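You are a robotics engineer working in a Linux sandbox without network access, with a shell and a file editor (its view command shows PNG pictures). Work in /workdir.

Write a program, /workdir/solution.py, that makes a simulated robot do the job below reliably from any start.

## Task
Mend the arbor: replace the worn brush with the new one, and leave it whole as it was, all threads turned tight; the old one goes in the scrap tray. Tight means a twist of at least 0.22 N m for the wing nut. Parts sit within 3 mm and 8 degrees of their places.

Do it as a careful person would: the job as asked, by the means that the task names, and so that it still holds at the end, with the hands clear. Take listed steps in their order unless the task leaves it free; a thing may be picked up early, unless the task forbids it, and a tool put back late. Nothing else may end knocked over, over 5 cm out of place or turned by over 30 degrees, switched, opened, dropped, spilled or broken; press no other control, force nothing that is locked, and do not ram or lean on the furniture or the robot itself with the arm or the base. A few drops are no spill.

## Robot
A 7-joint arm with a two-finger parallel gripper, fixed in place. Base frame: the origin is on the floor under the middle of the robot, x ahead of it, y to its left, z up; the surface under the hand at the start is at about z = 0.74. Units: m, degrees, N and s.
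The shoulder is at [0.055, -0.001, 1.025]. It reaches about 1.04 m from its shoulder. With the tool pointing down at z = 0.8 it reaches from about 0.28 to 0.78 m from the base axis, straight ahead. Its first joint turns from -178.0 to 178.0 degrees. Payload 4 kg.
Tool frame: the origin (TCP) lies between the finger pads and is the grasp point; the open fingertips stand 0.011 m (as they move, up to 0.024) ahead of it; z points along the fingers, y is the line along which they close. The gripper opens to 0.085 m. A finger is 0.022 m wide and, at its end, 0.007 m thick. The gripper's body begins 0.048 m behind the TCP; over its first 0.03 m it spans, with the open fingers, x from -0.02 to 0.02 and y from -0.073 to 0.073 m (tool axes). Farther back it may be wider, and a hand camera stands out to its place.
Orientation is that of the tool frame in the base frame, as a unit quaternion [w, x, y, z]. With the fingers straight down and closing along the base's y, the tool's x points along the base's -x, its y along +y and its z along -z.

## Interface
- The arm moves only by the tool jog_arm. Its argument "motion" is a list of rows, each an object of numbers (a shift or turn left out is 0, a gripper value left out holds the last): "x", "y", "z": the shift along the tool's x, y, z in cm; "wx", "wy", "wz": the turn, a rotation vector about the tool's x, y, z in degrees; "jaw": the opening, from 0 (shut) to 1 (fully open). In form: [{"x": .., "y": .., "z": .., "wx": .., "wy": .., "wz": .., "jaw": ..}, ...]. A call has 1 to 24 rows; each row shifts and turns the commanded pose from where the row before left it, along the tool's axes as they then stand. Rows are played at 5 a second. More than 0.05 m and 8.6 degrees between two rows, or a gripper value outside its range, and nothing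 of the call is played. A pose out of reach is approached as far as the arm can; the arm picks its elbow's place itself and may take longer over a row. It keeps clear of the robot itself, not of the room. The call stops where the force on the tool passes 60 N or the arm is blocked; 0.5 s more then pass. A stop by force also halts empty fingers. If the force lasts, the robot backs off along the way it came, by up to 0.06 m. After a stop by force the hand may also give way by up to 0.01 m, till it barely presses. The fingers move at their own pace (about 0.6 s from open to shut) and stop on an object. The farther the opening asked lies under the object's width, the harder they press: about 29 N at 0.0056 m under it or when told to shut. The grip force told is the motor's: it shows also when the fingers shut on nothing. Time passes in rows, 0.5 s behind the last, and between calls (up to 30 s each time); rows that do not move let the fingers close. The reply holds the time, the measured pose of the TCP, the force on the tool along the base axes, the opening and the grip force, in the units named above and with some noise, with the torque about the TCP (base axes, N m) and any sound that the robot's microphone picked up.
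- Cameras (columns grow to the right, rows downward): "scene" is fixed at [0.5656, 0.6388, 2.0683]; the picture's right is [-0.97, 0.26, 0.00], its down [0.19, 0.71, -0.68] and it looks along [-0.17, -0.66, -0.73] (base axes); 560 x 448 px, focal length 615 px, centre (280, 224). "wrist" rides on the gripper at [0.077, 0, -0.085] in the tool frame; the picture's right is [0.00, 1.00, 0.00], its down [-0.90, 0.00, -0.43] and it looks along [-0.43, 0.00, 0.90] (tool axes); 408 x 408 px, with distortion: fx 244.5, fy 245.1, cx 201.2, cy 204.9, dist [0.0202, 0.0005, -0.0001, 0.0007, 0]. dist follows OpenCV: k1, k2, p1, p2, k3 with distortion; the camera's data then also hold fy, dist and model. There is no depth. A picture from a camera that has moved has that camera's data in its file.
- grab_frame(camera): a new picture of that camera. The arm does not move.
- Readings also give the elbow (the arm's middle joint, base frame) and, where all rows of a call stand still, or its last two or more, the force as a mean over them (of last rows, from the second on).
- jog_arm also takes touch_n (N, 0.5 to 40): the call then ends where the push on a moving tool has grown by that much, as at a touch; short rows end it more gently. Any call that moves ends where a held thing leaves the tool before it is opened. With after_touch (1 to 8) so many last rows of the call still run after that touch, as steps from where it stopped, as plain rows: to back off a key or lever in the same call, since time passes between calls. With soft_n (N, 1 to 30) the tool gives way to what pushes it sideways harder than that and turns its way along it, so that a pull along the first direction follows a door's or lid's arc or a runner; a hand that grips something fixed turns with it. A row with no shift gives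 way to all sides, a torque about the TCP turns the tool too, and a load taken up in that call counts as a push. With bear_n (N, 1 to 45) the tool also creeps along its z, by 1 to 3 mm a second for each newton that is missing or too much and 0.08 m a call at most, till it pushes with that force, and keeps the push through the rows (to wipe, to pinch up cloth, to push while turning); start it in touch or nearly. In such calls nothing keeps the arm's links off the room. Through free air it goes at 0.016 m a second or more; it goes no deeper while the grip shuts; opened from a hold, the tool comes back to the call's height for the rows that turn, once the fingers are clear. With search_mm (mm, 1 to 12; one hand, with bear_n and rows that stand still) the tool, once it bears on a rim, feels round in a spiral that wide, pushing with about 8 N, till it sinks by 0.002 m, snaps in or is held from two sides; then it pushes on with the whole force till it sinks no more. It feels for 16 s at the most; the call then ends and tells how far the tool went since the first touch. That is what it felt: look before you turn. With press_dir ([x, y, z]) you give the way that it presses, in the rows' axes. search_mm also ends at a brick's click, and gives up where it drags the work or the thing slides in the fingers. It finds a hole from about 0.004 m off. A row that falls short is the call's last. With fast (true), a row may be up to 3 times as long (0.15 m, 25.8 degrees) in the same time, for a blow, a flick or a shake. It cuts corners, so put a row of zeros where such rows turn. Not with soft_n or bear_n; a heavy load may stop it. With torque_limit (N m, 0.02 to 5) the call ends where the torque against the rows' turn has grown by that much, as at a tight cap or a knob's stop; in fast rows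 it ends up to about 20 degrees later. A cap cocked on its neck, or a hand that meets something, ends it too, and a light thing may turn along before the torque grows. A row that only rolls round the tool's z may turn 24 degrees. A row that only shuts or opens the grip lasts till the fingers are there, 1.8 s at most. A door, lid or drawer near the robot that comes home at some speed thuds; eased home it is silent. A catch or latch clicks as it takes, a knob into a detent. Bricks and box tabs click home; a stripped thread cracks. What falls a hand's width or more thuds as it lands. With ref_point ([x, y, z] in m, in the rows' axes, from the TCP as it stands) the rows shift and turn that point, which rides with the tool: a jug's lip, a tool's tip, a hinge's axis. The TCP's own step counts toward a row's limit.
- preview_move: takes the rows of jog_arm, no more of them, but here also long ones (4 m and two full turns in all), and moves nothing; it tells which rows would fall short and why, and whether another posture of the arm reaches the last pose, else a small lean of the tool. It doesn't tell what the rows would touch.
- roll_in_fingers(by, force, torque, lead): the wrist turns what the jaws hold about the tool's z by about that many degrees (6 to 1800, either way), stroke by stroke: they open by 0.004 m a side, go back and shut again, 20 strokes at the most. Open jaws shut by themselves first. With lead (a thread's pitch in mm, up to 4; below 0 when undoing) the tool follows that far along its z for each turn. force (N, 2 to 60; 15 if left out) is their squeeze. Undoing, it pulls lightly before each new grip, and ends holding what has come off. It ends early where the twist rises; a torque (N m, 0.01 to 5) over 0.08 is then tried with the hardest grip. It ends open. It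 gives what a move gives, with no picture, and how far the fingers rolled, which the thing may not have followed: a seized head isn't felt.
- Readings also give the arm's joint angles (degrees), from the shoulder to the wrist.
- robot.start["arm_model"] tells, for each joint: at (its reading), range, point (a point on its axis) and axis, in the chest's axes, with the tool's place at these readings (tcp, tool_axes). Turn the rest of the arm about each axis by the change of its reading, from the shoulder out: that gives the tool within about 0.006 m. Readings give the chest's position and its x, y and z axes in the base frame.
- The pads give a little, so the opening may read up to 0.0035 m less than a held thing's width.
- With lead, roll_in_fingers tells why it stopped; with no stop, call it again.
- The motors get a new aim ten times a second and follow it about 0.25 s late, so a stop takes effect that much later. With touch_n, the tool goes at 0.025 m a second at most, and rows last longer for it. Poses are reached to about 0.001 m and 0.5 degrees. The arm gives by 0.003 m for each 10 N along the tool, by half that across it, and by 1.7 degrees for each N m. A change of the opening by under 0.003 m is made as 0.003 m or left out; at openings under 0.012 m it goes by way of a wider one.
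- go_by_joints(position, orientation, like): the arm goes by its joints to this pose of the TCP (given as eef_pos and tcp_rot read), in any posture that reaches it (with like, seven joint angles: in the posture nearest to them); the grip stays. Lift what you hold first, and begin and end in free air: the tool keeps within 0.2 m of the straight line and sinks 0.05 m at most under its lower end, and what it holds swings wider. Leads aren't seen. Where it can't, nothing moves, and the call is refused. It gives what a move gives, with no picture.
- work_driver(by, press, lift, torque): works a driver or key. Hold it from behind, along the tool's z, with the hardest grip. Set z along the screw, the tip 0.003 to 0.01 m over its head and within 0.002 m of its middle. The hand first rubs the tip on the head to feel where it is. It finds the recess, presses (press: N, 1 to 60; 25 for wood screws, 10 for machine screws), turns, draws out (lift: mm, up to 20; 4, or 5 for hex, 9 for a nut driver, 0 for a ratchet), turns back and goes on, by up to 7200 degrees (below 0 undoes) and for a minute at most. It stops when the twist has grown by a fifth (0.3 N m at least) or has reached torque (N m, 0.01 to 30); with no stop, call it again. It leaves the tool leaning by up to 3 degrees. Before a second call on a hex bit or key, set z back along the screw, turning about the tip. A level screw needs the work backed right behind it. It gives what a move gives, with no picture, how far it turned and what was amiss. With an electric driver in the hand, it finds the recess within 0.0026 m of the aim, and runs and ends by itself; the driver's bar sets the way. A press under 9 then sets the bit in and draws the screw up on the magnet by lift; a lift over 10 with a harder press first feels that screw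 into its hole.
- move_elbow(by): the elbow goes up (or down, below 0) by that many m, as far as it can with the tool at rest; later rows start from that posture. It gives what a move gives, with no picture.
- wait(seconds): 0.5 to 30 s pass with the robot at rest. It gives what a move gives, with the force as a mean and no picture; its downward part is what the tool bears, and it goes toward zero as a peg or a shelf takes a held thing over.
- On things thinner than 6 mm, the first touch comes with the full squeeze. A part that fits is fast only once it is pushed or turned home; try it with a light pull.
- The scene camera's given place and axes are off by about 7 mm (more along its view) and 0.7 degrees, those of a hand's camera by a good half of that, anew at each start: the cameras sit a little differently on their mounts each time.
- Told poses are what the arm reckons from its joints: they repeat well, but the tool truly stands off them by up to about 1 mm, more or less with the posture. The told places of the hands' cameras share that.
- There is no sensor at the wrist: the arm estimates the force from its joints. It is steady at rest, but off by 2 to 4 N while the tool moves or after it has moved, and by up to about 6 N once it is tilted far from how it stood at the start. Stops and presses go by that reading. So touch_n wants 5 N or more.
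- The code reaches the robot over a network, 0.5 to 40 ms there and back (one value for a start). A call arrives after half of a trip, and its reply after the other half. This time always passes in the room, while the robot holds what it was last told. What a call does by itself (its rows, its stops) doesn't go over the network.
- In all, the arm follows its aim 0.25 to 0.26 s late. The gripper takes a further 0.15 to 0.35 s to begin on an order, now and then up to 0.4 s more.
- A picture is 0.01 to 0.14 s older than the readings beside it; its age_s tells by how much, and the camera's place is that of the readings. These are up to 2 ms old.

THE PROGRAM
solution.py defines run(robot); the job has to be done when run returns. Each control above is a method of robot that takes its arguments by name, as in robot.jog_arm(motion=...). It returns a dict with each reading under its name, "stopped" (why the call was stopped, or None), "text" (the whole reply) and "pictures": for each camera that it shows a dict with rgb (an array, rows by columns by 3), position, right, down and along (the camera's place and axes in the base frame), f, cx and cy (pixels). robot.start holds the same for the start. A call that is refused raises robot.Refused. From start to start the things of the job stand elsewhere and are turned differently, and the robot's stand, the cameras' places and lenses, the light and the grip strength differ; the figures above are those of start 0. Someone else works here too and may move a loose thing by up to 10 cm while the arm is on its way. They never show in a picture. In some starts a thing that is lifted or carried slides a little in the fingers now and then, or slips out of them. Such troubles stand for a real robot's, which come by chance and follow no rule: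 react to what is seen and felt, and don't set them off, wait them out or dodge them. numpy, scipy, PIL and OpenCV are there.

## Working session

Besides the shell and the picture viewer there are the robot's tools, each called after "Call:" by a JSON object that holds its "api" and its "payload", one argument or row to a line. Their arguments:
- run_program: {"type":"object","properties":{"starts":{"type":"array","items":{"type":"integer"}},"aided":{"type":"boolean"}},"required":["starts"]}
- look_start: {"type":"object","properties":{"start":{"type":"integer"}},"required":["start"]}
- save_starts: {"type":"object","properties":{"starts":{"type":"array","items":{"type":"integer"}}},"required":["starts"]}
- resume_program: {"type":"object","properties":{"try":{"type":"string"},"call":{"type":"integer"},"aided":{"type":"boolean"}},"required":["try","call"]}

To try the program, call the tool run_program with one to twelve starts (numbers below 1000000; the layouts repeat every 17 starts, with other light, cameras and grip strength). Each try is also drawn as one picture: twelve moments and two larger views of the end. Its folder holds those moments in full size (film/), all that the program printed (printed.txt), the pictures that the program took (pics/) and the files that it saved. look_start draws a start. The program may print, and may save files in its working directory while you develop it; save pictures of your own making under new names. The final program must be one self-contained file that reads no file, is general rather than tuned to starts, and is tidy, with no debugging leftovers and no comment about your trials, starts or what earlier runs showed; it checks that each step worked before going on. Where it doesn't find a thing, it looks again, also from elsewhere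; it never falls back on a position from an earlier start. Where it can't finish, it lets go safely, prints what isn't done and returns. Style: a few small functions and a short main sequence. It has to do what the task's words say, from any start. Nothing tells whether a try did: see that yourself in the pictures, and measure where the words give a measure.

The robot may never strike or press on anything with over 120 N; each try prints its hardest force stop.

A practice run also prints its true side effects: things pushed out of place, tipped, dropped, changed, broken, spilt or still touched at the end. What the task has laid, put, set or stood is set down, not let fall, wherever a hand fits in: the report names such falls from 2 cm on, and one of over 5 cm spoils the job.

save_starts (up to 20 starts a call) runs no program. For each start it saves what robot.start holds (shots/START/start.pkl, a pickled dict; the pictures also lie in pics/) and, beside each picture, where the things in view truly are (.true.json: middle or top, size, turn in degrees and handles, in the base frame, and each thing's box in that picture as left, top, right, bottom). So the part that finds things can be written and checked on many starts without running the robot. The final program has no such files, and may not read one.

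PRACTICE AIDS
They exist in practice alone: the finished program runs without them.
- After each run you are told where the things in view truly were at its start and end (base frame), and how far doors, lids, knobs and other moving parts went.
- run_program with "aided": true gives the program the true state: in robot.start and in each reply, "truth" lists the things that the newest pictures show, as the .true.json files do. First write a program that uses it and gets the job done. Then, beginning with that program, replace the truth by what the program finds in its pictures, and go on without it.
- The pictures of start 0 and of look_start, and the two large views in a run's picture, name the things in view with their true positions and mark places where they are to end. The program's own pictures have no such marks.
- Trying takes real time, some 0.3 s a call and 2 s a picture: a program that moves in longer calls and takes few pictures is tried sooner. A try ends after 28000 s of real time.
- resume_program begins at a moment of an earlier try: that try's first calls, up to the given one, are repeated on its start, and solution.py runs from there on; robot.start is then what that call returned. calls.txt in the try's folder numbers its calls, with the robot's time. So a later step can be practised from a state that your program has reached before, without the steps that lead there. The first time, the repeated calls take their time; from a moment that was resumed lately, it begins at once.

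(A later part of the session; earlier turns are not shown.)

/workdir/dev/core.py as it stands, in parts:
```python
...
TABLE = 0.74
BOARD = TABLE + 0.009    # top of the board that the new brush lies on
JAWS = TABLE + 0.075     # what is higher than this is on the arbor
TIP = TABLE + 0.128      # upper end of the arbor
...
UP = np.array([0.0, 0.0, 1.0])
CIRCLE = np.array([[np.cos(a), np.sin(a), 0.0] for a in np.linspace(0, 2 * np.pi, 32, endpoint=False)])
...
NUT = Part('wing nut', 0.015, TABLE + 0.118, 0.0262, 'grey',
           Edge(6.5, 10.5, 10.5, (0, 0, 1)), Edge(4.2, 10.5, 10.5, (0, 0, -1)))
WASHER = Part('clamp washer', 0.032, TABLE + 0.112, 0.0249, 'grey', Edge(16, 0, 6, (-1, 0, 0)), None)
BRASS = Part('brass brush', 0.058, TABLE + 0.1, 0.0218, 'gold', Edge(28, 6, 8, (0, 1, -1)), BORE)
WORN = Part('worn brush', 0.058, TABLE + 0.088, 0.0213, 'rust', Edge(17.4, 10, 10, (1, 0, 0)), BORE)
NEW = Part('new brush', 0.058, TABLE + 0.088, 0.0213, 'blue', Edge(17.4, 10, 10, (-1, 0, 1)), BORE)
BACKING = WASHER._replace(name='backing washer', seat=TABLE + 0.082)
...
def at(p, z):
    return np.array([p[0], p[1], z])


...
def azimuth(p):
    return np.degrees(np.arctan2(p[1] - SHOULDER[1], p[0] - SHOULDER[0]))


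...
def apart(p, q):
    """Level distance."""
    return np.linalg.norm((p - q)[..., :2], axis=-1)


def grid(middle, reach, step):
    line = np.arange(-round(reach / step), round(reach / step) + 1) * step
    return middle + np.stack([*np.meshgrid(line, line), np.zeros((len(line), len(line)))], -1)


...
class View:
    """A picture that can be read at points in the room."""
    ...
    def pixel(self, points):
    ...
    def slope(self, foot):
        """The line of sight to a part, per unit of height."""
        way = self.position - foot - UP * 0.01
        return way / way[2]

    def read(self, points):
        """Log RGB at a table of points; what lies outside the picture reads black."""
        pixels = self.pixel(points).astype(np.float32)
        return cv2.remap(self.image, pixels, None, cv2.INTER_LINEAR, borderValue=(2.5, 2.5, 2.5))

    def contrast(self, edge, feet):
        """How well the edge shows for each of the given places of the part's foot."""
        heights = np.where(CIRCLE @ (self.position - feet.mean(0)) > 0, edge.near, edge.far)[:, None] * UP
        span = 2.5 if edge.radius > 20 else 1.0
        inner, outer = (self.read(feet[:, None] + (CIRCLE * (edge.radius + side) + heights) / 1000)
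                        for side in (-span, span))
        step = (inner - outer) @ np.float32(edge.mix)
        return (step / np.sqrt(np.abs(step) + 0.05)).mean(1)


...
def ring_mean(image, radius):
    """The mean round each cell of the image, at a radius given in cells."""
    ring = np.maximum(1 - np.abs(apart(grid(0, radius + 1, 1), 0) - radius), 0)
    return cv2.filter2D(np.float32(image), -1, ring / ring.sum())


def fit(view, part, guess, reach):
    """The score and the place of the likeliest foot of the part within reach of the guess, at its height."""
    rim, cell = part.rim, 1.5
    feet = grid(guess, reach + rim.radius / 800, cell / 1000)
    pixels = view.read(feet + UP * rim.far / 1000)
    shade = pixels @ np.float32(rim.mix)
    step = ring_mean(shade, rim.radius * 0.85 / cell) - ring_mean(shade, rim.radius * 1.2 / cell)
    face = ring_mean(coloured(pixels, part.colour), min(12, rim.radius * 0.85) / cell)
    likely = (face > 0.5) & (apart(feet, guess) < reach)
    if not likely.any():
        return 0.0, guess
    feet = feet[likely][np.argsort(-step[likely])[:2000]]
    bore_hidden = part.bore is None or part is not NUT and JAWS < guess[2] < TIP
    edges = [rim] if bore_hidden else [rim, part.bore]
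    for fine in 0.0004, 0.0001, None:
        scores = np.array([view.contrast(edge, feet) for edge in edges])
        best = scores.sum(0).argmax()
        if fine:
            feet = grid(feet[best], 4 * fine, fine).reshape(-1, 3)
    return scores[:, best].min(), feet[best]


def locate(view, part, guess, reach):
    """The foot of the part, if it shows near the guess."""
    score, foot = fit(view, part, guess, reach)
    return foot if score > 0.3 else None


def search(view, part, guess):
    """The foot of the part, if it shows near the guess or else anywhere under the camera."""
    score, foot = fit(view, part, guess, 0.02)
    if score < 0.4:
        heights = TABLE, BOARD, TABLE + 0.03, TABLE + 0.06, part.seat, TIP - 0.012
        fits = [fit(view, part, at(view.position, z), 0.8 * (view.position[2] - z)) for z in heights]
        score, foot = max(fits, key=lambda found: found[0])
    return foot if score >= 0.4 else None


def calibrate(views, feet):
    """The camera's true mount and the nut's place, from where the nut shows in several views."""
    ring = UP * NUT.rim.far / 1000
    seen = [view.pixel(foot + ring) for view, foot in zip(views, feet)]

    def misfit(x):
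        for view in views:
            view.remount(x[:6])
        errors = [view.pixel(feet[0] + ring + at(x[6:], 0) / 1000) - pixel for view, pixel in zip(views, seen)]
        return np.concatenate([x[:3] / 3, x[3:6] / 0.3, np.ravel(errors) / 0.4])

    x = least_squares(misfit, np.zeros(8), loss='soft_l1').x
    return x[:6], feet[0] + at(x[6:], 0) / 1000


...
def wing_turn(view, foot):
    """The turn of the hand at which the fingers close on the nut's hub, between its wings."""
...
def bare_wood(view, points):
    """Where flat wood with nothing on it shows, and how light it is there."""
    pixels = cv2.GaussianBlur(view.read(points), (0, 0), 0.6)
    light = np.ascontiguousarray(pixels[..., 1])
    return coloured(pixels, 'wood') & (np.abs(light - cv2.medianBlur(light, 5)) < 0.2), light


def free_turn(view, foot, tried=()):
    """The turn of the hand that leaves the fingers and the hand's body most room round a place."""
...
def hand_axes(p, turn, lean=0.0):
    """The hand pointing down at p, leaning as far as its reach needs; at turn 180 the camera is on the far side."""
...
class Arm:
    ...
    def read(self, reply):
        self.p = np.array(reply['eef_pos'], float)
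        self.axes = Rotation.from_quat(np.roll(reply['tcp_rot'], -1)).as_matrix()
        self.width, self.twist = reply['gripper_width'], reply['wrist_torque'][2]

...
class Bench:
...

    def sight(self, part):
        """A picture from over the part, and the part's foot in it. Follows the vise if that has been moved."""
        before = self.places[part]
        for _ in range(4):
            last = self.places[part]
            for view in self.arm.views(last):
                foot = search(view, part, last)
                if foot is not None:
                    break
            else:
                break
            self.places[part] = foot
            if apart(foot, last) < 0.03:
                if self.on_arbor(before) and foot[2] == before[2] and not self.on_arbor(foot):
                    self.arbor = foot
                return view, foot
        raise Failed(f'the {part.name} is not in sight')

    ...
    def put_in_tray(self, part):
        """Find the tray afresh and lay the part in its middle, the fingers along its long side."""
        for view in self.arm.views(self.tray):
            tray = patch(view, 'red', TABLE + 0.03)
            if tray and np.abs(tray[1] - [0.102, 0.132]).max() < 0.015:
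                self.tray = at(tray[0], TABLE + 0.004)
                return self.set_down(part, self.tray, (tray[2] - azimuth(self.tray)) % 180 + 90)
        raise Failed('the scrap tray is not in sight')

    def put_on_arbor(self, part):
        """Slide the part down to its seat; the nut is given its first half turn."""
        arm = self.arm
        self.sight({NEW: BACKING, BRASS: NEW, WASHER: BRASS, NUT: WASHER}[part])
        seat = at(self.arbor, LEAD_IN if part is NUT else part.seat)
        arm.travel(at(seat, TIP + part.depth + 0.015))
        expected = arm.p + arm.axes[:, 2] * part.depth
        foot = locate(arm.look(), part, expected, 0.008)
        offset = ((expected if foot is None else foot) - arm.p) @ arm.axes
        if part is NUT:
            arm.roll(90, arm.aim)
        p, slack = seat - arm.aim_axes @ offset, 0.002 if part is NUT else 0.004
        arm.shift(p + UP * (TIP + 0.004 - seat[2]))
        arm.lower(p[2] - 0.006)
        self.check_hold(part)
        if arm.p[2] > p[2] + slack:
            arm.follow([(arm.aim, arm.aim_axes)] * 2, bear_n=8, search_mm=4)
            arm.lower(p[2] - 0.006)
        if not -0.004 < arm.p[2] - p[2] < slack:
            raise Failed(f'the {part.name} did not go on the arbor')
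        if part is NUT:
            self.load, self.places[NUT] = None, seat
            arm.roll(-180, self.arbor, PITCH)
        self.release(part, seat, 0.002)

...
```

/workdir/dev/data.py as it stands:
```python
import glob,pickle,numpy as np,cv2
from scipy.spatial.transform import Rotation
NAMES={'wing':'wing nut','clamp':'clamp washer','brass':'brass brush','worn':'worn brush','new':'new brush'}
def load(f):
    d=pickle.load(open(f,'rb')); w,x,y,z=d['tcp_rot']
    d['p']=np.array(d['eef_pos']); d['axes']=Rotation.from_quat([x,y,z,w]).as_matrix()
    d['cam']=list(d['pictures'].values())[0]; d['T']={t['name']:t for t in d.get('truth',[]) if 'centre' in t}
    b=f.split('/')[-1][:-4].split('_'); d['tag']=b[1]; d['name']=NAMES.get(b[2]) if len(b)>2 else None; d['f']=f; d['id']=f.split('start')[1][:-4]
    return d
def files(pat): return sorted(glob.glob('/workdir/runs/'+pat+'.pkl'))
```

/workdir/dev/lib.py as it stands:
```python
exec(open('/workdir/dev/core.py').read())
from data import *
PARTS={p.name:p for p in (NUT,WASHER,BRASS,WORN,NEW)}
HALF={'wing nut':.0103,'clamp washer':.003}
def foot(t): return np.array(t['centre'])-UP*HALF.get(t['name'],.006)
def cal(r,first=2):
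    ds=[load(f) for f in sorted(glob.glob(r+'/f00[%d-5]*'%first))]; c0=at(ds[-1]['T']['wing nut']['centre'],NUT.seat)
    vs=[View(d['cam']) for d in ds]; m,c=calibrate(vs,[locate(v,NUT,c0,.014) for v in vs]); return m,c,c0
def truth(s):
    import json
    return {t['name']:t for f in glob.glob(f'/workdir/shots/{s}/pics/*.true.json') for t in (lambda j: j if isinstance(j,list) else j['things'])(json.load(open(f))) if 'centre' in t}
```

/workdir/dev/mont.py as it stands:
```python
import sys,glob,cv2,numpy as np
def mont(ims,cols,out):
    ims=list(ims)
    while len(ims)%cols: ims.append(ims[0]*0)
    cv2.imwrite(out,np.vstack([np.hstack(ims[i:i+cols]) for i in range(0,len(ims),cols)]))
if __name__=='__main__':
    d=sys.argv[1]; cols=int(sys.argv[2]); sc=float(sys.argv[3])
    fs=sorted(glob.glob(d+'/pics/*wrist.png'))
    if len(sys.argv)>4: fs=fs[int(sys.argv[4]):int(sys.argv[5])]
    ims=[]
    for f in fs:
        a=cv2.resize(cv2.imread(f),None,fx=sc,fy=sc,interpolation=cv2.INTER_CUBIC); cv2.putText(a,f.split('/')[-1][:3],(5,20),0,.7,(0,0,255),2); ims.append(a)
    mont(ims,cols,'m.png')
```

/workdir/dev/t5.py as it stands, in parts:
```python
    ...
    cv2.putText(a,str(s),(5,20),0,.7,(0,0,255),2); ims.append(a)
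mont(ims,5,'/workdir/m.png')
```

```bash
cd /workdir/dev; nproc; sed -i 's/\[0.102, 0.132\]/[0.115, 0.151]/' core.py; cat > t7.py <<'E'
from lib import *
import collections,sys
from multiprocessing import Pool
cv2.setNumThreads(1)
def job(r):
    m,c,c0=cal(r); out=[]
    for f in sorted(glob.glob(r+'/f0*.pkl'))[1:]:
        d=load(f)
        if d['tag'] not in ('survey','far','arbor','bare','onarbor','mounted','end'): continue
        v=View(d['cam'],m)
        for n,p in [*PARTS.items(),('backing',BACKING)]:
            if p is BACKING and d['tag']!='bare': continue
            t=foot(d['T'][n]) if n in d['T'] else at(c0,p.seat) if p is BACKING else None
            for z in TABLE,BOARD,TABLE+.03,TABLE+.06,p.seat,TIP-.012:
                s,x=fit(v,p,at(v.position,z),.8*(v.position[2]-z))
                right=t is not None and apart(x+v.slope(x)*(t[2]-z),t)<.006
                out.append((n,d['id'],d['tag'],z,s,right,t is not None and abs(t[2]-z)<.003,x))
    return out
R=sum(Pool(7).map(job,sorted(glob.glob('/workdir/runs/01[24]_*'))),[])
for n in [*PARTS,'backing']:
    F=sorted([(round(r[4],2),r[1],round(r[3],3),r[7][:2].round(2).tolist()) for r in R if r[0]==n and not r[5]],reverse=True)
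    print(n,'FALSE',F[:5])
    for tag in ('survey','far','arbor','bare','onarbor','mounted','end'):
        for hi in 0,1:
            S=np.array([r[4] for r in R if r[0]==n and r[5] and r[6] and r[2]==tag and (r[3]>JAWS)==hi])
            if len(S): print('    ',tag,'on arbor' if hi else 'loose',len(S),np.percentile(S,[0,10,50]).round(2),end=';')
    print()
E
time python3 t7.py
```

```text
2
wing nut FALSE [(np.float32(0.56), '16/f062_far_wing', 0.858, [0.39, -0.54]), (np.float32(0.55), '14/f038_far_new', 0.858, [0.45, -0.53]), (np.float32(0.55), '14/f038_far_new', 0.856, [0.45, -0.53]), (np.float32(0.54), '1/f011_onarbor_clamp', 0.858, [0.48, -0.6]), (np.float32(0.54), '1/f011_onarbor_clamp', 0.856, [0.48, -0.6])]
     survey on arbor 12 [0.22 0.23 0.32];     far loose 24 [0.5  0.6  0.79];     arbor on arbor 13 [0.38 0.49 0.59];     bare loose 6 [0.42 0.43 0.59];     onarbor loose 13 [0.41 0.42 0.62];     mounted loose 16 [0.41 0.42 0.59];     end on arbor 12 [0.54 0.58 0.67];
clamp washer FALSE [(np.float32(0.43), '3/f075_end_wing', 0.749, [0.22, -0.44]), (np.float32(0.43), '14/f080_end_wing', 0.749, [0.48, -0.43]), (np.float32(0.43), '14/f080_end_wing', 0.74, [0.48, -0.43]), (np.float32(0.42), '16/f001_survey_', 0.74, [0.51, -0.78]), (np.float32(0.41), '16/f001_survey_', 0.749, [0.5, -0.77])]
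     survey on arbor 7 [0.46 0.48 0.54];     far loose 16 [0.33 0.44 0.59];     far on arbor 3 [0.27 0.32 0.49];     arbor on arbor 7 [0.63 0.64 0.68];     bare loose 6 [0.25 0.29 0.35];     onarbor loose 13 [0.16 0.28 0.33];     onarbor on arbor 7 [0.74 0.74 0.79];     mounted loose 13 [0.25 0.29 0.37];     mounted on arbor 7 [0.66 0.66 0.79];     end on arbor 7 [0.61 0.65 0.77];
brass brush FALSE [(np.float32(0.42), '1/f002_arbor_wing', 0.856, [0.41, -0.54]), (np.float32(0.41), '14/f066_far_wing', 0.74, [0.56, -0.42]), (np.float32(0.4), '1/f057_mounted_clamp', 0.84, [0.4, -0.53]), (np.float32(0.39), '3/f066_far_wing', 0.77, [0.29, -0.43]), (np.float32(0.39), '14/f071_far_wing', 0.74, [0.56, -0.42])]
     far loose 14 [0.58 0.62 0.77];     far on arbor 1 [0.58 0.58 0.58];     arbor on arbor 2 [0.38 0.38 0.39];     bare loose 2 [0.59 0.62 0.73];     onarbor loose 2 [0.55 0.58 0.71];     onarbor on arbor 8 [0.46 0.69 0.81];     mounted loose 2 [0.52 0.55 0.69];     mounted on arbor 7 [0.76 0.79 0.82];     end on arbor 3 [0.35 0.37 0.45];
worn brush FALSE [(np.float32(0.5), '5/f048_far_brass', 0.856, [0.68, -0.21]), (np.float32(0.42), '5/f048_far_brass', 0.828, [0.68, -0.23]), (np.float32(0.41), '1/f049_far_clamp', 0.828, [0.2, -0.62]), (np.float32(0.37), '1/f049_far_clamp', 0.856, [0.22, -0.61]), (np.float32(0.36), '16/f053_far_clamp', 0.8, [0.2, -0.66])]
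     onarbor on arbor 7 [0.47 0.48 0.53];
new brush FALSE [(np.float32(0.43), '14/f002_arbor_wing', 0.828, [0.6, -0.35]), (np.float32(0.42), '3/f002_arbor_wing', 0.828, [0.41, -0.38]), (np.float32(0.41), '7/f001_survey_', 0.828, [0.51, -0.33]), (np.float32(0.41), '14/f029_bare_', 0.828, [0.6, -0.36]), (np.float32(0.41), '14/f023_onarbor_worn', 0.828, [0.6, -0.36])]
     survey loose 7 [0.42 0.45 0.49];     far loose 13 [0.57 0.58 0.6 ];     far on arbor 2 [0.34 0.35 0.43];     arbor loose 3 [0.17 0.24 0.51];     bare loose 1 [0.47 0.47 0.47];     onarbor loose 3 [0.46 0.46 0.47];     mounted on arbor 7 [0.55 0.56 0.59];
backing FALSE [(np.float32(0.48), '3/f036_bare_', 0.749, [0.18, -0.34]), (np.float32(0.46), '3/f036_bare_', 0.74, [0.18, -0.34]), (np.float32(0.38), '7/f029_bare_', 0.749, [0.24, -0.46]), (np.float32(0.38), '5/f029_bare_', 0.749, [0.64, 0.06]), (np.float32(0.37), '12/f029_bare_', 0.74, [0.5, -0.28])]
     bare on arbor 6 [0.44 0.45 0.51];
real	1m0.961s
user	1m58.430s
sys	0m1.505s
```

```bash
cd /workdir/dev; cat > t8.py <<'E'
from lib import *
from mont import mont
import sys
def crop(idn,p,z,xy=None):
    s,f=idn.split('/'); r=glob.glob('/workdir/runs/01[24]_start'+s)[0]; d=load(glob.glob(r+'/'+f+'*')[0]); v=View(d['cam'],cal(r)[0])
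    if xy is None: xy=d['T'][p.name]['centre']
    sc,x=fit(v,p,at(xy,z),.012)
    u,w=v.pixel(x+UP*.01); a=cv2.getRectSubPix(d['cam']['rgb'],(80,80),(u,w))[...,::-1]; a=cv2.resize(a,(240,240),interpolation=cv2.INTER_CUBIC)
    for q in v.pixel(x+(CIRCLE*p.rim.radius+UP*p.rim.far)/1000)[::2]: cv2.circle(a,(int((q[0]-u)*3+120),int((q[1]-w)*3+120)),1,(255,0,255),-1)
    cv2.putText(a,'%s %s %.2f'%(idn,p.name[:5],sc),(2,12),0,.45,(255,0,0),1); return a
L=[('16/f062',NUT,.858,[.39,-.54]),('14/f038',NUT,.858,[.45,-.53]),('1/f011',NUT,.858,[.48,-.6]),('3/f075',WASHER,.749,[.22,-.44]),('16/f001',WASHER,.74,[.51,-.78]),('14/f066',BRASS,.74,[.56,-.42]),('5/f048',WORN,.856,[.68,-.21]),('1/f049',WORN,.828,[.2,-.62]),('14/f002',NEW,.828,[.6,-.35]),('3/f036',BACKING,.749,[.18,-.34])]
for s in '3','5','7','12','14','16':
    r=glob.glob('/workdir/runs/01[24]_start'+s)[0]
    L+=[(s+'/'+glob.glob(r+'/f*bare*')[0].split('/')[-1][:4],WASHER,.74),(s+'/'+glob.glob(r+'/f*far_clamp*')[0].split('/')[-1][:4],WASHER,.74)]
    L+=[(s+'/'+glob.glob(r+'/f*bare*')[0].split('/')[-1][:4],BACKING,.822,cal(r)[2])]
o=[]
for l in L:
    try: o.append(crop(*l))
    except KeyError: pass
mont(o,6,'/workdir/m.png')
E
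python3 t8.py
```

```text
(no output)
```

View /workdir/m.png

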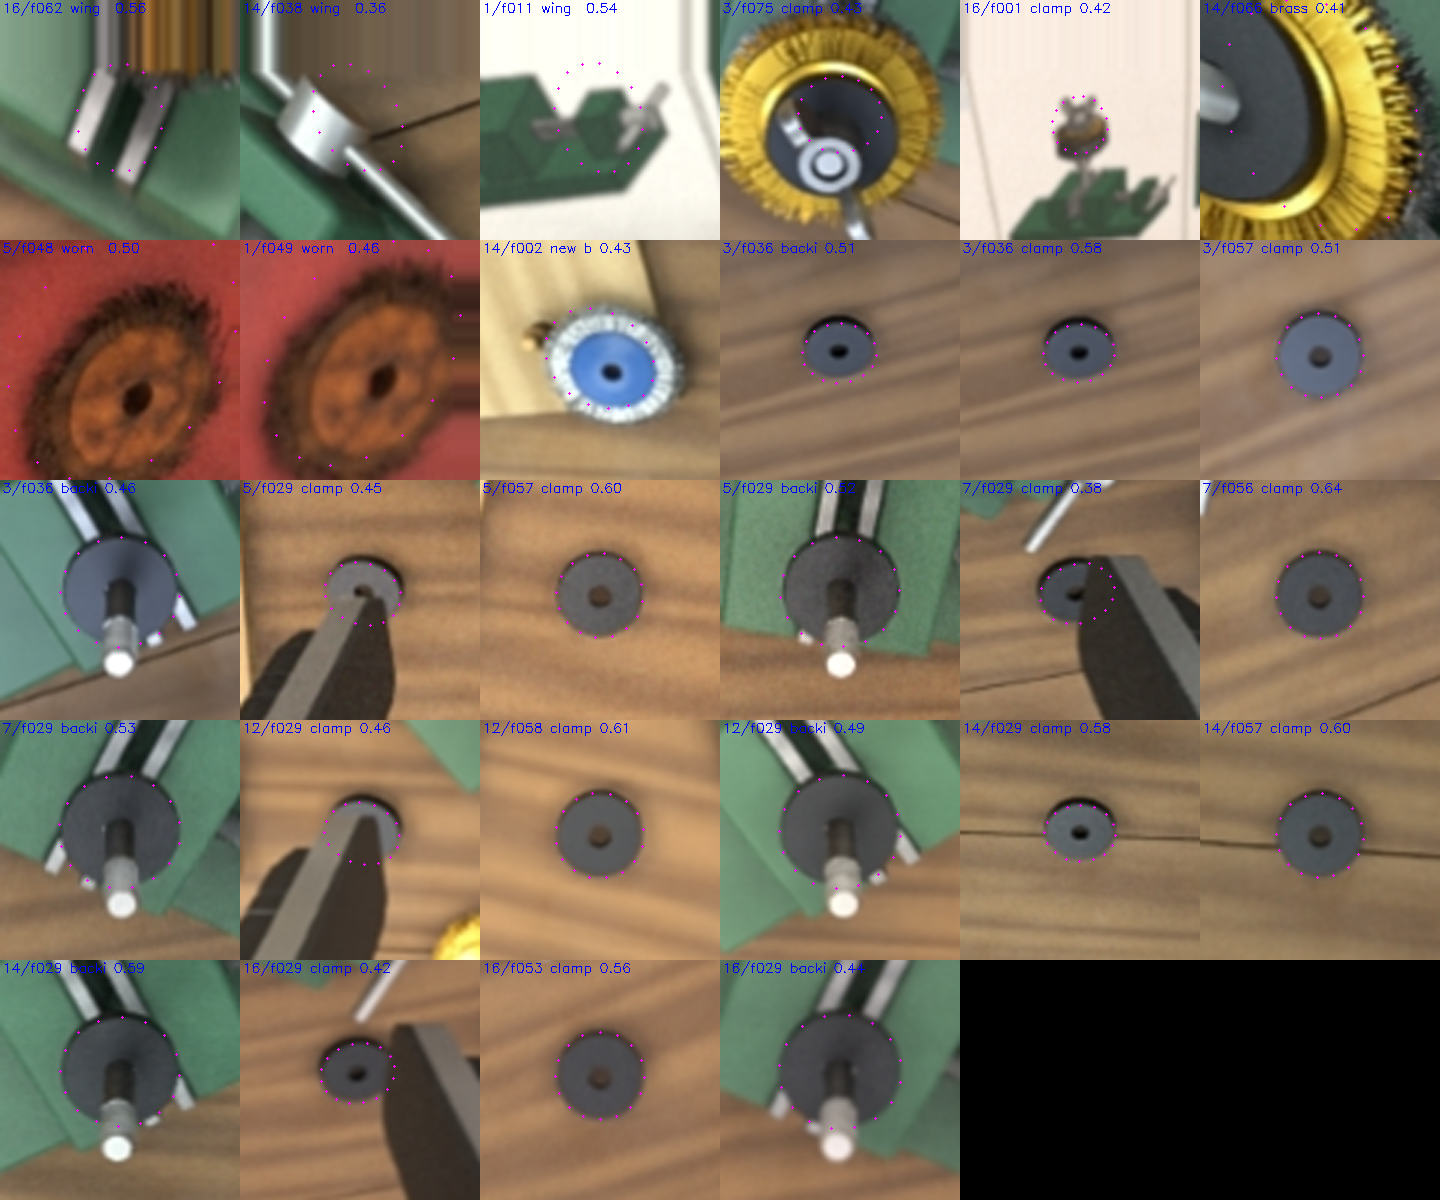

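```bash
cd /workdir/dev; python3 - <<'E'
s=open('core.py').read()
s=s.replace('''        """How well the edge shows for each of the given places of the part's foot."""''','''        """How well the edge shows, point by point, for each of the given places of the part's foot."""''')
s=s.replace("return (step / np.sqrt(np.abs(step) + 0.05)).mean(1)","return step / np.sqrt(np.abs(step) + 0.05)")
s=s.replace("best = scores.sum(0).argmax()","best = scores.sum((0, 2)).argmax()")
s=s.replace("return scores[:, best].min(), feet[best]","fit.s = scores[:, best]\n    return np.quantile(scores[:, best], 0.25, axis=-1).min(), feet[best]")
s=s.replace("likely = (face > 0.5) & (apart(feet, guess) < reach)","framed = ring_mean(pixels[..., 0] > 2, rim.radius / cell)\n    likely = (face > 0.5) & (framed > 0.99) & (apart(feet, guess) < reach)")
s=s.replace("borderValue=(2.5, 2.5, 2.5))","borderValue=0)").replace("reads black","reads zero")
s=s.replace("return foot if score > 0.3 else None","return foot if score > 0.05 else None")
open('core.py','w').write(s)
E
cat > t7.py <<'E'
from lib import *
import collections,sys
from multiprocessing import Pool
cv2.setNumThreads(1)
def job(r):
    m,c,c0=cal(r); out=[]
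    for f in sorted(glob.glob(r+'/f0*.pkl'))[1:]:
        d=load(f); v=View(d['cam'],m)
        if d['name'] in d['T']:
            p=PARTS[d['name']]; t=foot(d['T'][p.name]); fit.s=np.zeros((1,32)); s,x=fit(v,p,t,.012); out.append((p.name,d['id'],'own '+d['tag'],t[2],fit.s,apart(x,t)<.004,True,x))
        if d['tag'] not in ('survey','far','arbor','bare','onarbor','mounted','end'): continue
        for n,p in [*PARTS.items(),('backing',BACKING)]:
            if p is BACKING and d['tag']!='bare': continue
            t=foot(d['T'][n]) if n in d['T'] else at(c0,p.seat) if p is BACKING else None
            for z in TABLE,BOARD,TABLE+.03,TABLE+.06,p.seat,TIP-.012:
                fit.s=np.zeros((1,32)); s,x=fit(v,p,at(v.position,z),.8*(v.position[2]-z))
                right=t is not None and apart(x+v.slope(x)*(t[2]-z),t)<.006
                out.append((n,d['id'],d['tag'],z,fit.s,right,t is not None and abs(t[2]-z)<.003,x))
    return out
R=sum(Pool(2).map(job,sorted(glob.glob('/workdir/runs/01[24]_*'))),[]); pickle.dump(R,open('/tmp/R.pkl','wb'))
E
cat > t7b.py <<'E'
import pickle,numpy as np,sys
R=pickle.load(open('/tmp/R.pkl','rb')); M=eval('lambda s:float(('+sys.argv[1]+').min())')
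for n in sorted({r[0] for r in R}):
    F=sorted([(round(M(r[4]),2),r[1],round(float(r[3]),3),r[7][:2].round(2).tolist()) for r in R if r[0]==n and not r[5]],reverse=True)
    print(n,'FALSE',F[:4])
    for tag in sorted({r[2] for r in R}):
        for hi in 0,1:
            S=np.array([M(r[4]) for r in R if r[0]==n and r[5] and r[6] and r[2]==tag and (r[3]>.815)==hi])
            if len(S) and (tag[:3]=='own' or tag in('survey','bare')): print(' ',tag.replace('own ',''),'^' if hi else '_','%.2f/%.2f'%(S.min(),np.median(S)),end=';')
    print()
E
time python3 t7.py; python3 t7b.py 'np.quantile(s,.25,axis=-1)'; echo;  python3 t7b.py 's.mean(-1)-.7*s.std(-1)'
```

```text
backing FALSE [(0.43, '16/f029_bare_', 0.74, [0.27, -0.52]), (0.4, '16/f029_bare_', 0.749, [0.28, -0.52]), (0.37, '3/f036_bare_', 0.74, [0.18, -0.33]), (0.26, '5/f029_bare_', 0.74, [0.63, 0.07])]
  bare ^ 0.26/0.44;
brass brush FALSE [(0.44, '16/f043_near_brass', 0.74, [0.21, -0.58]), (0.25, '1/f011_onarbor_clamp', 0.84, [0.4, -0.54]), (0.18, '1/f057_mounted_clamp', 0.84, [0.4, -0.53]), (0.15, '5/f002_arbor_wing', 0.84, [0.73, -0.04])]
  bare _ 0.47/0.63;  around _ 0.65/0.71;  attip ^ 0.56/0.64;  carried ^ 0.47/0.58;  far _ 0.47/0.72;  gripped _ 0.66/0.69;  gripped ^ 0.61/0.68;  lifted _ 0.61/0.65;  lifted ^ 0.56/0.64;  mounted ^ 0.66/0.69;  near _ 0.56/0.71;  onarbor ^ 0.68/0.70;  overarbor ^ 0.54/0.65;  overspot _ 0.63/0.69;  parked _ 0.58/0.73;  seated ^ 0.59/0.68;  stuck ^ 0.58/0.65;
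clamp washer FALSE [(0.29, '3/f037_far_new', 0.856, [0.48, -0.35]), (0.28, '14/f029_bare_', 0.852, [0.59, -0.38]), (0.27, '7/f037_far_new', 0.852, [0.59, -0.35]), (0.27, '16/f001_survey_', 0.749, [0.5, -0.77])]
  bare _ 0.01/0.20;  around _ 0.25/0.35;  attip ^ 0.11/0.40;  carried ^ 0.13/0.43;  far _ 0.41/0.52;  gripped _ 0.01/0.27;  gripped ^ 0.09/0.35;  lifted _ 0.24/0.36;  lifted ^ 0.22/0.50;  mounted ^ 0.41/0.70;  near _ 0.36/0.46;  onarbor ^ 0.54/0.70;  overarbor ^ 0.24/0.53;  overspot _ 0.17/0.27;  parked _ 0.38/0.46;  seated ^ 0.20/0.35;  survey ^ 0.43/0.52;
new brush FALSE [(0.35, '7/f001_survey_', 0.828, [0.51, -0.33]), (0.32, '1/f001_survey_', 0.856, [0.37, -0.35]), (0.31, '3/f002_arbor_wing', 0.828, [0.41, -0.38]), (0.31, '14/f002_arbor_wing', 0.828, [0.6, -0.35])]
  bare _ 0.28/0.28;  around _ 0.31/0.66;  attip ^ 0.52/0.63;  blocked _ 0.55/0.64;  carried ^ 0.24/0.33;  far _ 0.52/0.57;  gripped _ 0.27/0.64;  lifted _ 0.29/0.62;  mounted ^ 0.56/0.60;  near _ 0.45/0.64;  overarbor ^ 0.48/0.62;  overspot _ 0.26/0.36;  parked _ 0.65/0.67;  seated ^ 0.51/0.60;  stuck ^ 0.58/0.64;  survey _ 0.41/0.42;
wing nut FALSE [(0.29, '7/f065_far_wing', 0.856, [0.36, -0.46]), (0.28, '7/f065_far_wing', 0.858, [0.36, -0.46]), (0.28, '7/f056_far_clamp', 0.856, [0.34, -0.49]), (0.27, '14/f057_far_clamp', 0.858, [0.49, -0.41])]
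  bare _ 0.38/0.60;  arbor ^ 0.32/0.48;  around _ 0.83/0.94;  attip ^ -0.05/0.29;  cal ^ 0.15/0.42;  carried ^ 0.75/0.81;  end ^ 0.26/0.42;  far _ 0.54/0.76;  gripped _ 0.86/0.93;  gripped ^ 0.17/0.30;  lifted _ 0.81/0.87;  lifted ^ 0.23/0.27;  near _ 0.74/0.88;  overarbor ^ 0.16/0.32;  overspot _ 0.85/0.94;  parked _ 0.70/0.87;  seat ^ 0.68/0.68;  seated ^ 0.13/0.26;  started ^ 0.17/0.42;  stuck ^ 0.34/0.34;  survey ^ 0.01/0.18;
worn brush FALSE [(0.09, '14/f023_onarbor_worn', 0.749, [0.5, -0.43]), (0.06, '1/f023_onarbor_worn', 0.749, [0.37, -0.5]), (0.06, '1/f023_onarbor_worn', 0.74, [0.37, -0.49]), (0.04, '1/f049_far_clamp', 0.856, [0.21, -0.6])]
  carried ^ 0.45/0.54;  gripped ^ 0.38/0.50;  lifted ^ 0.44/0.54;  onarbor ^ 0.40/0.47;  overspot _ 0.47/0.50;  parked _ 0.46/0.50;

backing FALSE [(0.42, '3/f036_bare_', 0.74, [0.18, -0.33]), (0.3, '3/f036_bare_', 0.749, [0.18, -0.34]), (0.24, '12/f029_bare_', 0.74, [0.5, -0.28]), (0.23, '16/f029_bare_', 0.74, [0.27, -0.52])]
  bare ^ 0.20/0.29;
brass brush FALSE [(0.52, '16/f043_near_brass', 0.74, [0.21, -0.58]), (0.18, '1/f002_arbor_wing', 0.856, [0.41, -0.54]), (0.16, '1/f057_mounted_clamp', 0.84, [0.4, -0.53]), (0.12, '1/f002_arbor_wing', 0.84, [0.41, -0.53])]
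  bare _ 0.37/0.58;  around _ 0.61/0.71;  attip ^ 0.56/0.67;  carried ^ 0.49/0.61;  far _ 0.46/0.73;  gripped _ 0.62/0.69;  gripped ^ 0.64/0.70;  lifted _ 0.58/0.67;  lifted ^ 0.58/0.64;  mounted ^ 0.69/0.69;  near _ 0.60/0.73;  onarbor ^ 0.69/0.72;  overarbor ^ 0.57/0.65;  overspot _ 0.62/0.70;  parked _ 0.59/0.72;  seated ^ 0.62/0.69;  stuck ^ 0.57/0.68;
clamp washer FALSE [(0.29, '3/f037_far_new', 0.856, [0.48, -0.35]), (0.26, '16/f001_survey_', 0.74, [0.51, -0.78]), (0.25, '16/f001_survey_', 0.749, [0.5, -0.77]), (0.2, '16/f001_survey_', 0.77, [0.5, -0.76])]
  bare _ 0.10/0.22;  around _ 0.21/0.33;  attip ^ 0.07/0.31;  carried ^ 0.10/0.28;  far _ 0.41/0.53;  gripped _ -0.07/0.12;  gripped ^ -0.01/0.27;  lifted _ 0.07/0.11;  lifted ^ 0.08/0.38;  mounted ^ 0.50/0.71;  near _ 0.38/0.48;  onarbor ^ 0.60/0.70;  overarbor ^ 0.16/0.35;  overspot _ 0.02/0.09;  parked _ 0.40/0.51;  seated ^ 0.17/0.26;  survey ^ 0.39/0.43;
new brush FALSE [(0.31, '3/f002_arbor_wing', 0.828, [0.41, -0.38]), (0.3, '7/f001_survey_', 0.828, [0.51, -0.33]), (0.3, '1/f001_survey_', 0.856, [0.37, -0.35]), (0.28, '3/f001_survey_', 0.856, [0.4, -0.34])]
  bare _ 0.34/0.34;  around _ 0.30/0.64;  attip ^ 0.52/0.64;  blocked _ 0.55/0.64;  carried ^ 0.32/0.34;  far _ 0.54/0.57;  gripped _ 0.34/0.59;  lifted _ 0.35/0.61;  mounted ^ 0.43/0.44;  near _ 0.49/0.63;  overarbor ^ 0.46/0.63;  overspot _ 0.36/0.38;  parked _ 0.61/0.64;  seated ^ 0.40/0.48;  stuck ^ 0.58/0.64;  survey _ 0.40/0.44;
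wing nut FALSE [(0.22, '16/f053_far_clamp', 0.856, [0.36, -0.56]), (0.22, '14/f057_far_clamp', 0.858, [0.49, -0.41]), (0.2, '7/f065_far_wing', 0.858, [0.36, -0.46]), (0.19, '7/f065_far_wing', 0.856, [0.36, -0.46])]
  bare _ 0.30/0.39;  arbor ^ 0.32/0.49;  around _ 0.52/0.60;  attip ^ -0.02/0.29;  cal ^ 0.18/0.50;  carried ^ 0.57/0.66;  end ^ 0.42/0.47;  far _ 0.51/0.74;  gripped _ 0.60/0.69;  gripped ^ 0.07/0.25;  lifted _ 0.43/0.64;  lifted ^ 0.20/0.29;  near _ 0.69/0.86;  overarbor ^ 0.16/0.29;  overspot _ 0.69/0.71;  parked _ 0.69/0.86;  seat ^ 0.51/0.51;  seated ^ 0.10/0.31;  started ^ 0.06/0.35;  stuck ^ 0.37/0.37;  survey ^ 0.03/0.20;
worn brush FALSE [(0.02, '14/f023_onarbor_worn', 0.749, [0.5, -0.43]), (0.01, '1/f023_onarbor_worn', 0.74, [0.37, -0.49]), (0.0, '7/f074_end_wing', 0.856, [0.45, -0.49]), (0.0, '7/f074_end_wing', 0.828, [0.45, -0.49])]
  carried ^ 0.46/0.55;  gripped ^ 0.32/0.42;  lifted ^ 0.44/0.54;  onarbor ^ 0.38/0.43;  overspot _ 0.47/0.53;  parked _ 0.46/0.49;
real	1m13.828s
user	2m4.692s
sys	0m1.208s
```

```bash
cd /workdir/dev; python3 - <<'E'
s=open('core.py').read()
a=s.index("def search("); b=s.index("def calibrate(")
s=s[:a]+'''def search(view, part, guess, seated):
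    """The foot of the part, if it shows near the guess or, more clearly, anywhere under the camera."""
    heights = [part.seat] if seated else [TABLE, BOARD, TABLE + 0.03, TABLE + 0.06, part.seat, TIP - 0.012]
    fits = [fit(view, part, at(view.position, z), 0.8 * (view.position[2] - z)) for z in heights]
    score, foot = fit(view, part, guess, 0.02)
    score, foot = max([(score + 0.18, foot)] + fits, key=lambda found: found[0])
    return foot if score > 0.33 else None


'''+s[b:]
s=s.replace("def sight(self, part):","def sight(self, part, seated=False):").replace("foot = search(view, part, last)","foot = search(view, part, last, seated)").replace("NUT: WASHER}[part])","NUT: WASHER}[part], seated=True)")
s=s.replace("    fit.s = scores[:, best]\n","")
open('core.py','w').write(s)
E
cat > t9.py <<'E'
from lib import *
from mont import mont
ims=[]; W=[]
for r in sorted(glob.glob('/workdir/runs/01[24]_*')):
    m,c,c0=cal(r)
    for f in sorted(glob.glob(r+'/f0*.pkl'))[1:]:
        d=load(f); v=View(d['cam'],m); n=d['name']
        if n not in d['T'] or d['tag'] not in('far','arbor','onarbor','mounted','end'): continue
        p=PARTS[n]; t=foot(d['T'][n]); x=search(v,p,t+[.1,0,0],False)
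        if x is None or abs(x[2]-t[2])>.002 or apart(x,t)>.003: print(d['id'],t.round(3),x if x is None else x.round(3))
        if p is NUT: W.append(round((wing_turn(v,x)+azimuth(x)-d['T'][n]['yaw']+90)%180-90))
        if p is NEW and d['tag']=='far':
            x=at(locate(v,p,t,.01),t[2]); P=grid(x,.12,.003); b=bare_wood(v,P)[0]; turn=free_turn(v,x); a=np.clip(np.exp(v.read(grid(x,.12,.001)))-12,0,255).astype(np.uint8)[...,::-1].copy()
            bb=cv2.resize(np.uint8(b),(241,241),interpolation=cv2.INTER_NEAREST)==0; a2=a.copy(); a2[bb]=a2[bb]*.5+np.array([127,0,127])
            ax=hand_axes(x,turn)
            for sg in 1,-1: cv2.polylines(a,[np.int32([(120+(ax[:2,0]*i+ax[:2,1]*j*sg)) for i,j in((-11,35),(11,35),(11,43),(-11,43))])],True,(0,0,255),1)
            cv2.putText(a,d['id'][:7]+' %d'%turn,(2,12),0,.45,(255,0,0),1); ims+=[a,a2]
print(W); mont(ims,6,'/workdir/m.png')
E
time python3 t9.py
```

```text
1/f030_far_new [ 0.387 -0.31   0.749] [ 0.386 -0.309  0.74 ]
1/f040_far_brass [ 0.226 -0.404  0.74 ] [ 0.227 -0.408  0.749]
1/f058_far_wing [ 0.317 -0.416  0.74 ] [ 0.318 -0.419  0.749]
1/f068_end_wing [ 0.4   -0.53   0.862] NoneTraceback (most recent call last):
  File "/workdir/dev/t9.py", line 11, in <module>
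    if p is NUT: W.append(round((wing_turn(v,x)+azimuth(x)-d['T'][n]['yaw']+90)%180-90))
                                 ~~~~~~~~~^^^^^
  File "<string>", line 200, in wing_turn
  File "<string>", line 53, in azimuth
TypeError: 'NoneType' object is not subscriptable

real	0m3.918s
user	0m3.345s
sys	0m0.259s
```

View /workdir/m.png

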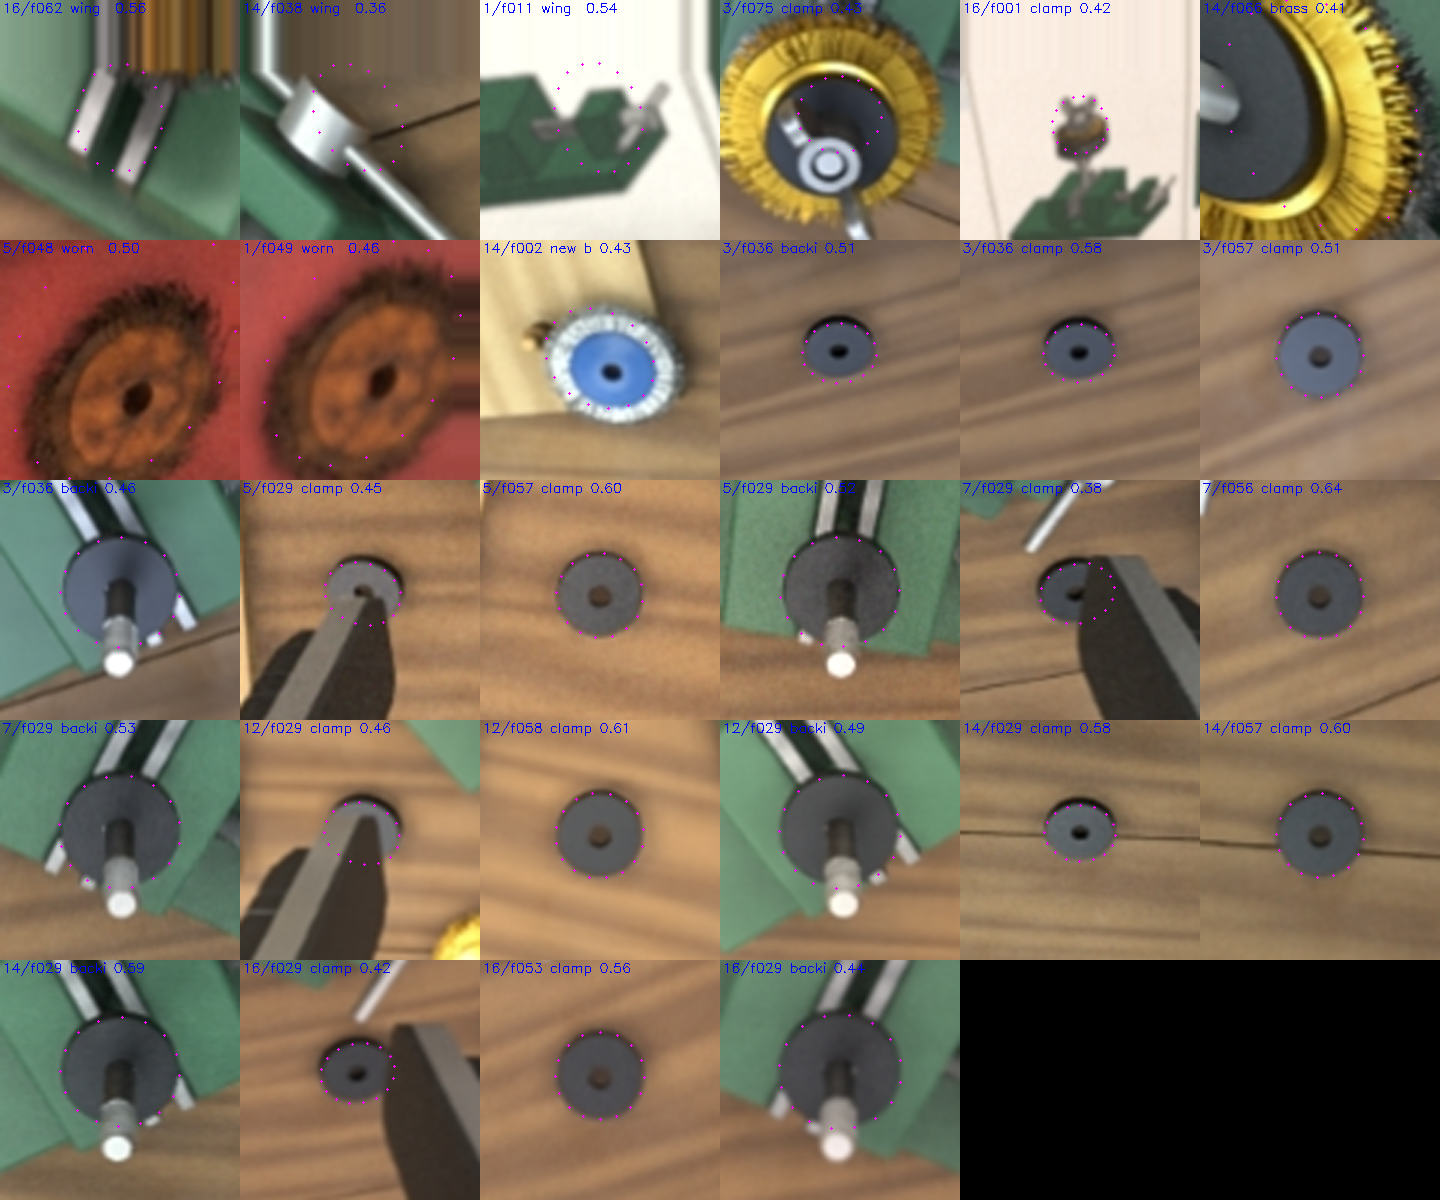

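```bash
cd /workdir/dev; python3 t7b.py 'np.quantile(s,.35,axis=-1)' | grep -A1 "^wing\|^clamp\|^back"; echo;  python3 t7b.py 'np.quantile(s,.3,axis=-1).mean(keepdims=True)' | grep -A1 "^wing\|^clamp\|^back\|^new"; python3 - <<'E'
import pickle,numpy as np
R=pickle.load(open('/tmp/R.pkl','rb'))
for tag in 'own end','own arbor','own started','own cal','own attip':
    print(tag,[np.quantile(r[4],.3,axis=-1).round(2).tolist() for r in R if r[0]=='wing nut' and r[2]==tag][:9])
F=sorted([(np.quantile(r[4],.3,axis=-1).round(2).tolist(),r[1]) for r in R if r[0]=='wing nut' and not r[5]],key=lambda f:-sum(f[0])); print(F[:10])
E
```

```text
backing FALSE [(0.44, '16/f029_bare_', 0.74, [0.27, -0.52]), (0.42, '16/f029_bare_', 0.749, [0.28, -0.52]), (0.39, '3/f036_bare_', 0.74, [0.18, -0.33]), (0.31, '5/f029_bare_', 0.749, [0.64, 0.06])]
  bare ^ 0.38/0.48;
--
clamp washer FALSE [(0.38, '16/f001_survey_', 0.74, [0.51, -0.78]), (0.35, '16/f001_survey_', 0.749, [0.5, -0.77]), (0.32, '3/f037_far_new', 0.856, [0.48, -0.35]), (0.32, '14/f029_bare_', 0.852, [0.59, -0.38])]
  bare _ 0.16/0.31;  around _ 0.28/0.39;  attip ^ 0.18/0.55;  carried ^ 0.17/0.53;  far _ 0.42/0.54;  gripped _ 0.19/0.34;  gripped ^ 0.28/0.56;  lifted _ 0.29/0.45;  lifted ^ 0.25/0.57;  mounted ^ 0.57/0.74;  near _ 0.40/0.47;  onarbor ^ 0.63/0.73;  overarbor ^ 0.40/0.59;  overspot _ 0.25/0.33;  parked _ 0.41/0.50;  seated ^ 0.36/0.57;  survey ^ 0.45/0.55;
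--
wing nut FALSE [(0.46, '16/f062_far_wing', 0.858, [0.39, -0.54]), (0.42, '14/f065_mounted_clamp', 0.856, [0.56, -0.46]), (0.4, '14/f057_far_clamp', 0.856, [0.49, -0.41]), (0.39, '14/f056_mounted_brass', 0.858, [0.56, -0.46])]
  bare _ 0.39/0.63;  arbor ^ 0.35/0.54;  around _ 0.84/0.96;  attip ^ 0.24/0.39;  cal ^ 0.24/0.55;  carried ^ 0.77/0.87;  end ^ 0.45/0.55;  far _ 0.55/0.78;  gripped _ 0.87/0.99;  gripped ^ 0.26/0.42;  lifted _ 0.84/0.90;  lifted ^ 0.36/0.44;  near _ 0.74/0.90;  overarbor ^ 0.30/0.47;  overspot _ 0.86/0.97;  parked _ 0.72/0.88;  seat ^ 0.75/0.75;  seated ^ 0.23/0.49;  started ^ 0.30/0.48;  stuck ^ 0.45/0.45;  survey ^ 0.06/0.25;

backing FALSE [(0.44, '16/f029_bare_', 0.74, [0.27, -0.52]), (0.42, '16/f029_bare_', 0.749, [0.28, -0.52]), (0.38, '3/f036_bare_', 0.74, [0.18, -0.33]), (0.3, '14/f029_bare_', 0.856, [0.59, -0.38])]
  bare ^ 0.30/0.47;
--
clamp washer FALSE [(0.33, '16/f001_survey_', 0.749, [0.5, -0.77]), (0.33, '16/f001_survey_', 0.74, [0.51, -0.78]), (0.31, '3/f037_far_new', 0.856, [0.48, -0.35]), (0.31, '14/f029_bare_', 0.852, [0.59, -0.38])]
  bare _ 0.07/0.29;  around _ 0.26/0.37;  attip ^ 0.16/0.48;  carried ^ 0.15/0.52;  far _ 0.42/0.54;  gripped _ 0.17/0.31;  gripped ^ 0.19/0.52;  lifted _ 0.28/0.44;  lifted ^ 0.24/0.55;  mounted ^ 0.46/0.70;  near _ 0.37/0.46;  onarbor ^ 0.57/0.73;  overarbor ^ 0.33/0.56;  overspot _ 0.23/0.30;  parked _ 0.40/0.48;  seated ^ 0.34/0.50;  survey ^ 0.44/0.55;
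new brush FALSE [(0.37, '7/f001_survey_', 0.828, [0.51, -0.33]), (0.34, '1/f001_survey_', 0.856, [0.37, -0.35]), (0.33, '7/f001_survey_', 0.856, [0.5, -0.34]), (0.33, '3/f002_arbor_wing', 0.828, [0.41, -0.38])]
  bare _ 0.70/0.70;  around _ 0.74/0.94;  attip ^ 0.79/0.91;  blocked _ 0.86/0.94;  carried ^ 0.66/0.75;  far _ 0.55/0.66;  gripped _ 0.75/0.91;  lifted _ 0.68/0.86;  mounted ^ 0.57/0.61;  near _ 0.73/0.87;  overarbor ^ 0.77/0.88;  overspot _ 0.71/0.83;  parked _ 0.87/0.90;  seated ^ 0.53/0.61;  stuck ^ 0.59/0.70;  survey _ 0.43/0.61;
wing nut FALSE [(0.42, '7/f065_far_wing', 0.858, [0.36, -0.46]), (0.4, '7/f065_far_wing', 0.856, [0.36, -0.46]), (0.4, '16/f062_far_wing', 0.858, [0.39, -0.54]), (0.39, '14/f057_far_clamp', 0.858, [0.49, -0.41])]
  bare _ 0.44/0.72;  arbor ^ 0.49/0.65;  around _ 0.99/1.13;  attip ^ 0.46/0.61;  cal ^ 0.48/0.67;  carried ^ 0.92/1.01;  end ^ 0.58/0.67;  far _ 0.60/0.88;  gripped _ 1.01/1.16;  gripped ^ 0.49/0.61;  lifted _ 0.94/1.04;  lifted ^ 0.36/0.52;  near _ 0.84/1.05;  overarbor ^ 0.29/0.54;  overspot _ 0.97/1.10;  parked _ 0.80/1.02;  seat ^ 0.86/0.86;  seated ^ 0.54/0.70;  started ^ 0.52/0.70;  stuck ^ 0.63/0.63;  survey ^ 0.23/0.40;
own end [[0.7699999809265137, 0.4000000059604645], [0.9100000262260437, 0.5899999737739563], [0.8799999952316284, 0.46000000834465027], [0.7599999904632568, 0.4300000071525574], [0.9200000166893005, 0.47999998927116394], [0.8399999737739563, 0.5199999809265137], [0.8500000238418579, 0.46000000834465027]]
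own arbor [[0.6499999761581421, 0.33000001311302185], [0.8100000023841858, 0.5299999713897705], [0.8700000047683716, 0.6200000047683716], [0.7200000286102295, 0.38999998569488525], [0.7400000095367432, 0.550000011920929], [0.8299999833106995, 0.5600000023841858], [0.8199999928474426, 0.44999998807907104]]
own started [[0.3199999928474426, 0.8500000238418579], [0.5400000214576721, 0.8700000047683716], [0.4399999976158142, 0.8899999856948853], [0.44999998807907104, 0.9599999785423279], [0.7900000214576721, 1.1200000047683716], [0.25, 0.800000011920929], [0.5400000214576721, 0.9200000166893005]]
own cal [[0.7900000214576721, 0.4300000071525574], [0.6899999976158142, 0.3799999952316284], [0.7699999809265137, 0.4399999976158142], [0.9599999785423279, 0.49000000953674316], [0.9100000262260437, 0.5699999928474426], [0.8999999761581421, 0.46000000834465027], [0.9700000286102295, 0.5600000023841858], [0.8600000143051147, 0.5400000214576721], [0.7599999904632568, 0.20999999344348907]]
own attip [[0.23000000417232513, 0.6899999976158142], [0.41999998688697815, 0.8100000023841858], [0.23000000417232513, 0.7599999904632568], [0.36000001430511475, 0.8500000238418579], [0.7900000214576721, 1.149999976158142], [0.2800000011920929, 0.75], [0.4300000071525574, 0.8999999761581421]]
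[([0.5099999904632568, 0.3199999928474426], '7/f065_far_wing'), ([0.3799999952316284, 0.41999998688697815], '16/f062_far_wing'), ([0.4699999988079071, 0.3199999928474426], '7/f065_far_wing'), ([0.3199999928474426, 0.46000000834465027], '14/f057_far_clamp'), ([0.3100000023841858, 0.46000000834465027], '14/f057_far_clamp'), ([0.4099999964237213, 0.33000001311302185], '1/f048_mounted_brass'), ([0.33000001311302185, 0.38999998569488525], '14/f056_mounted_brass'), ([0.4099999964237213, 0.3100000023841858], '7/f056_far_clamp'), ([-0.11999999731779099, 0.8399999737739563], '12/f058_far_clamp'), ([0.5299999713897705, 0.18000000715255737], '16/f017_onarbor_brass')]
```

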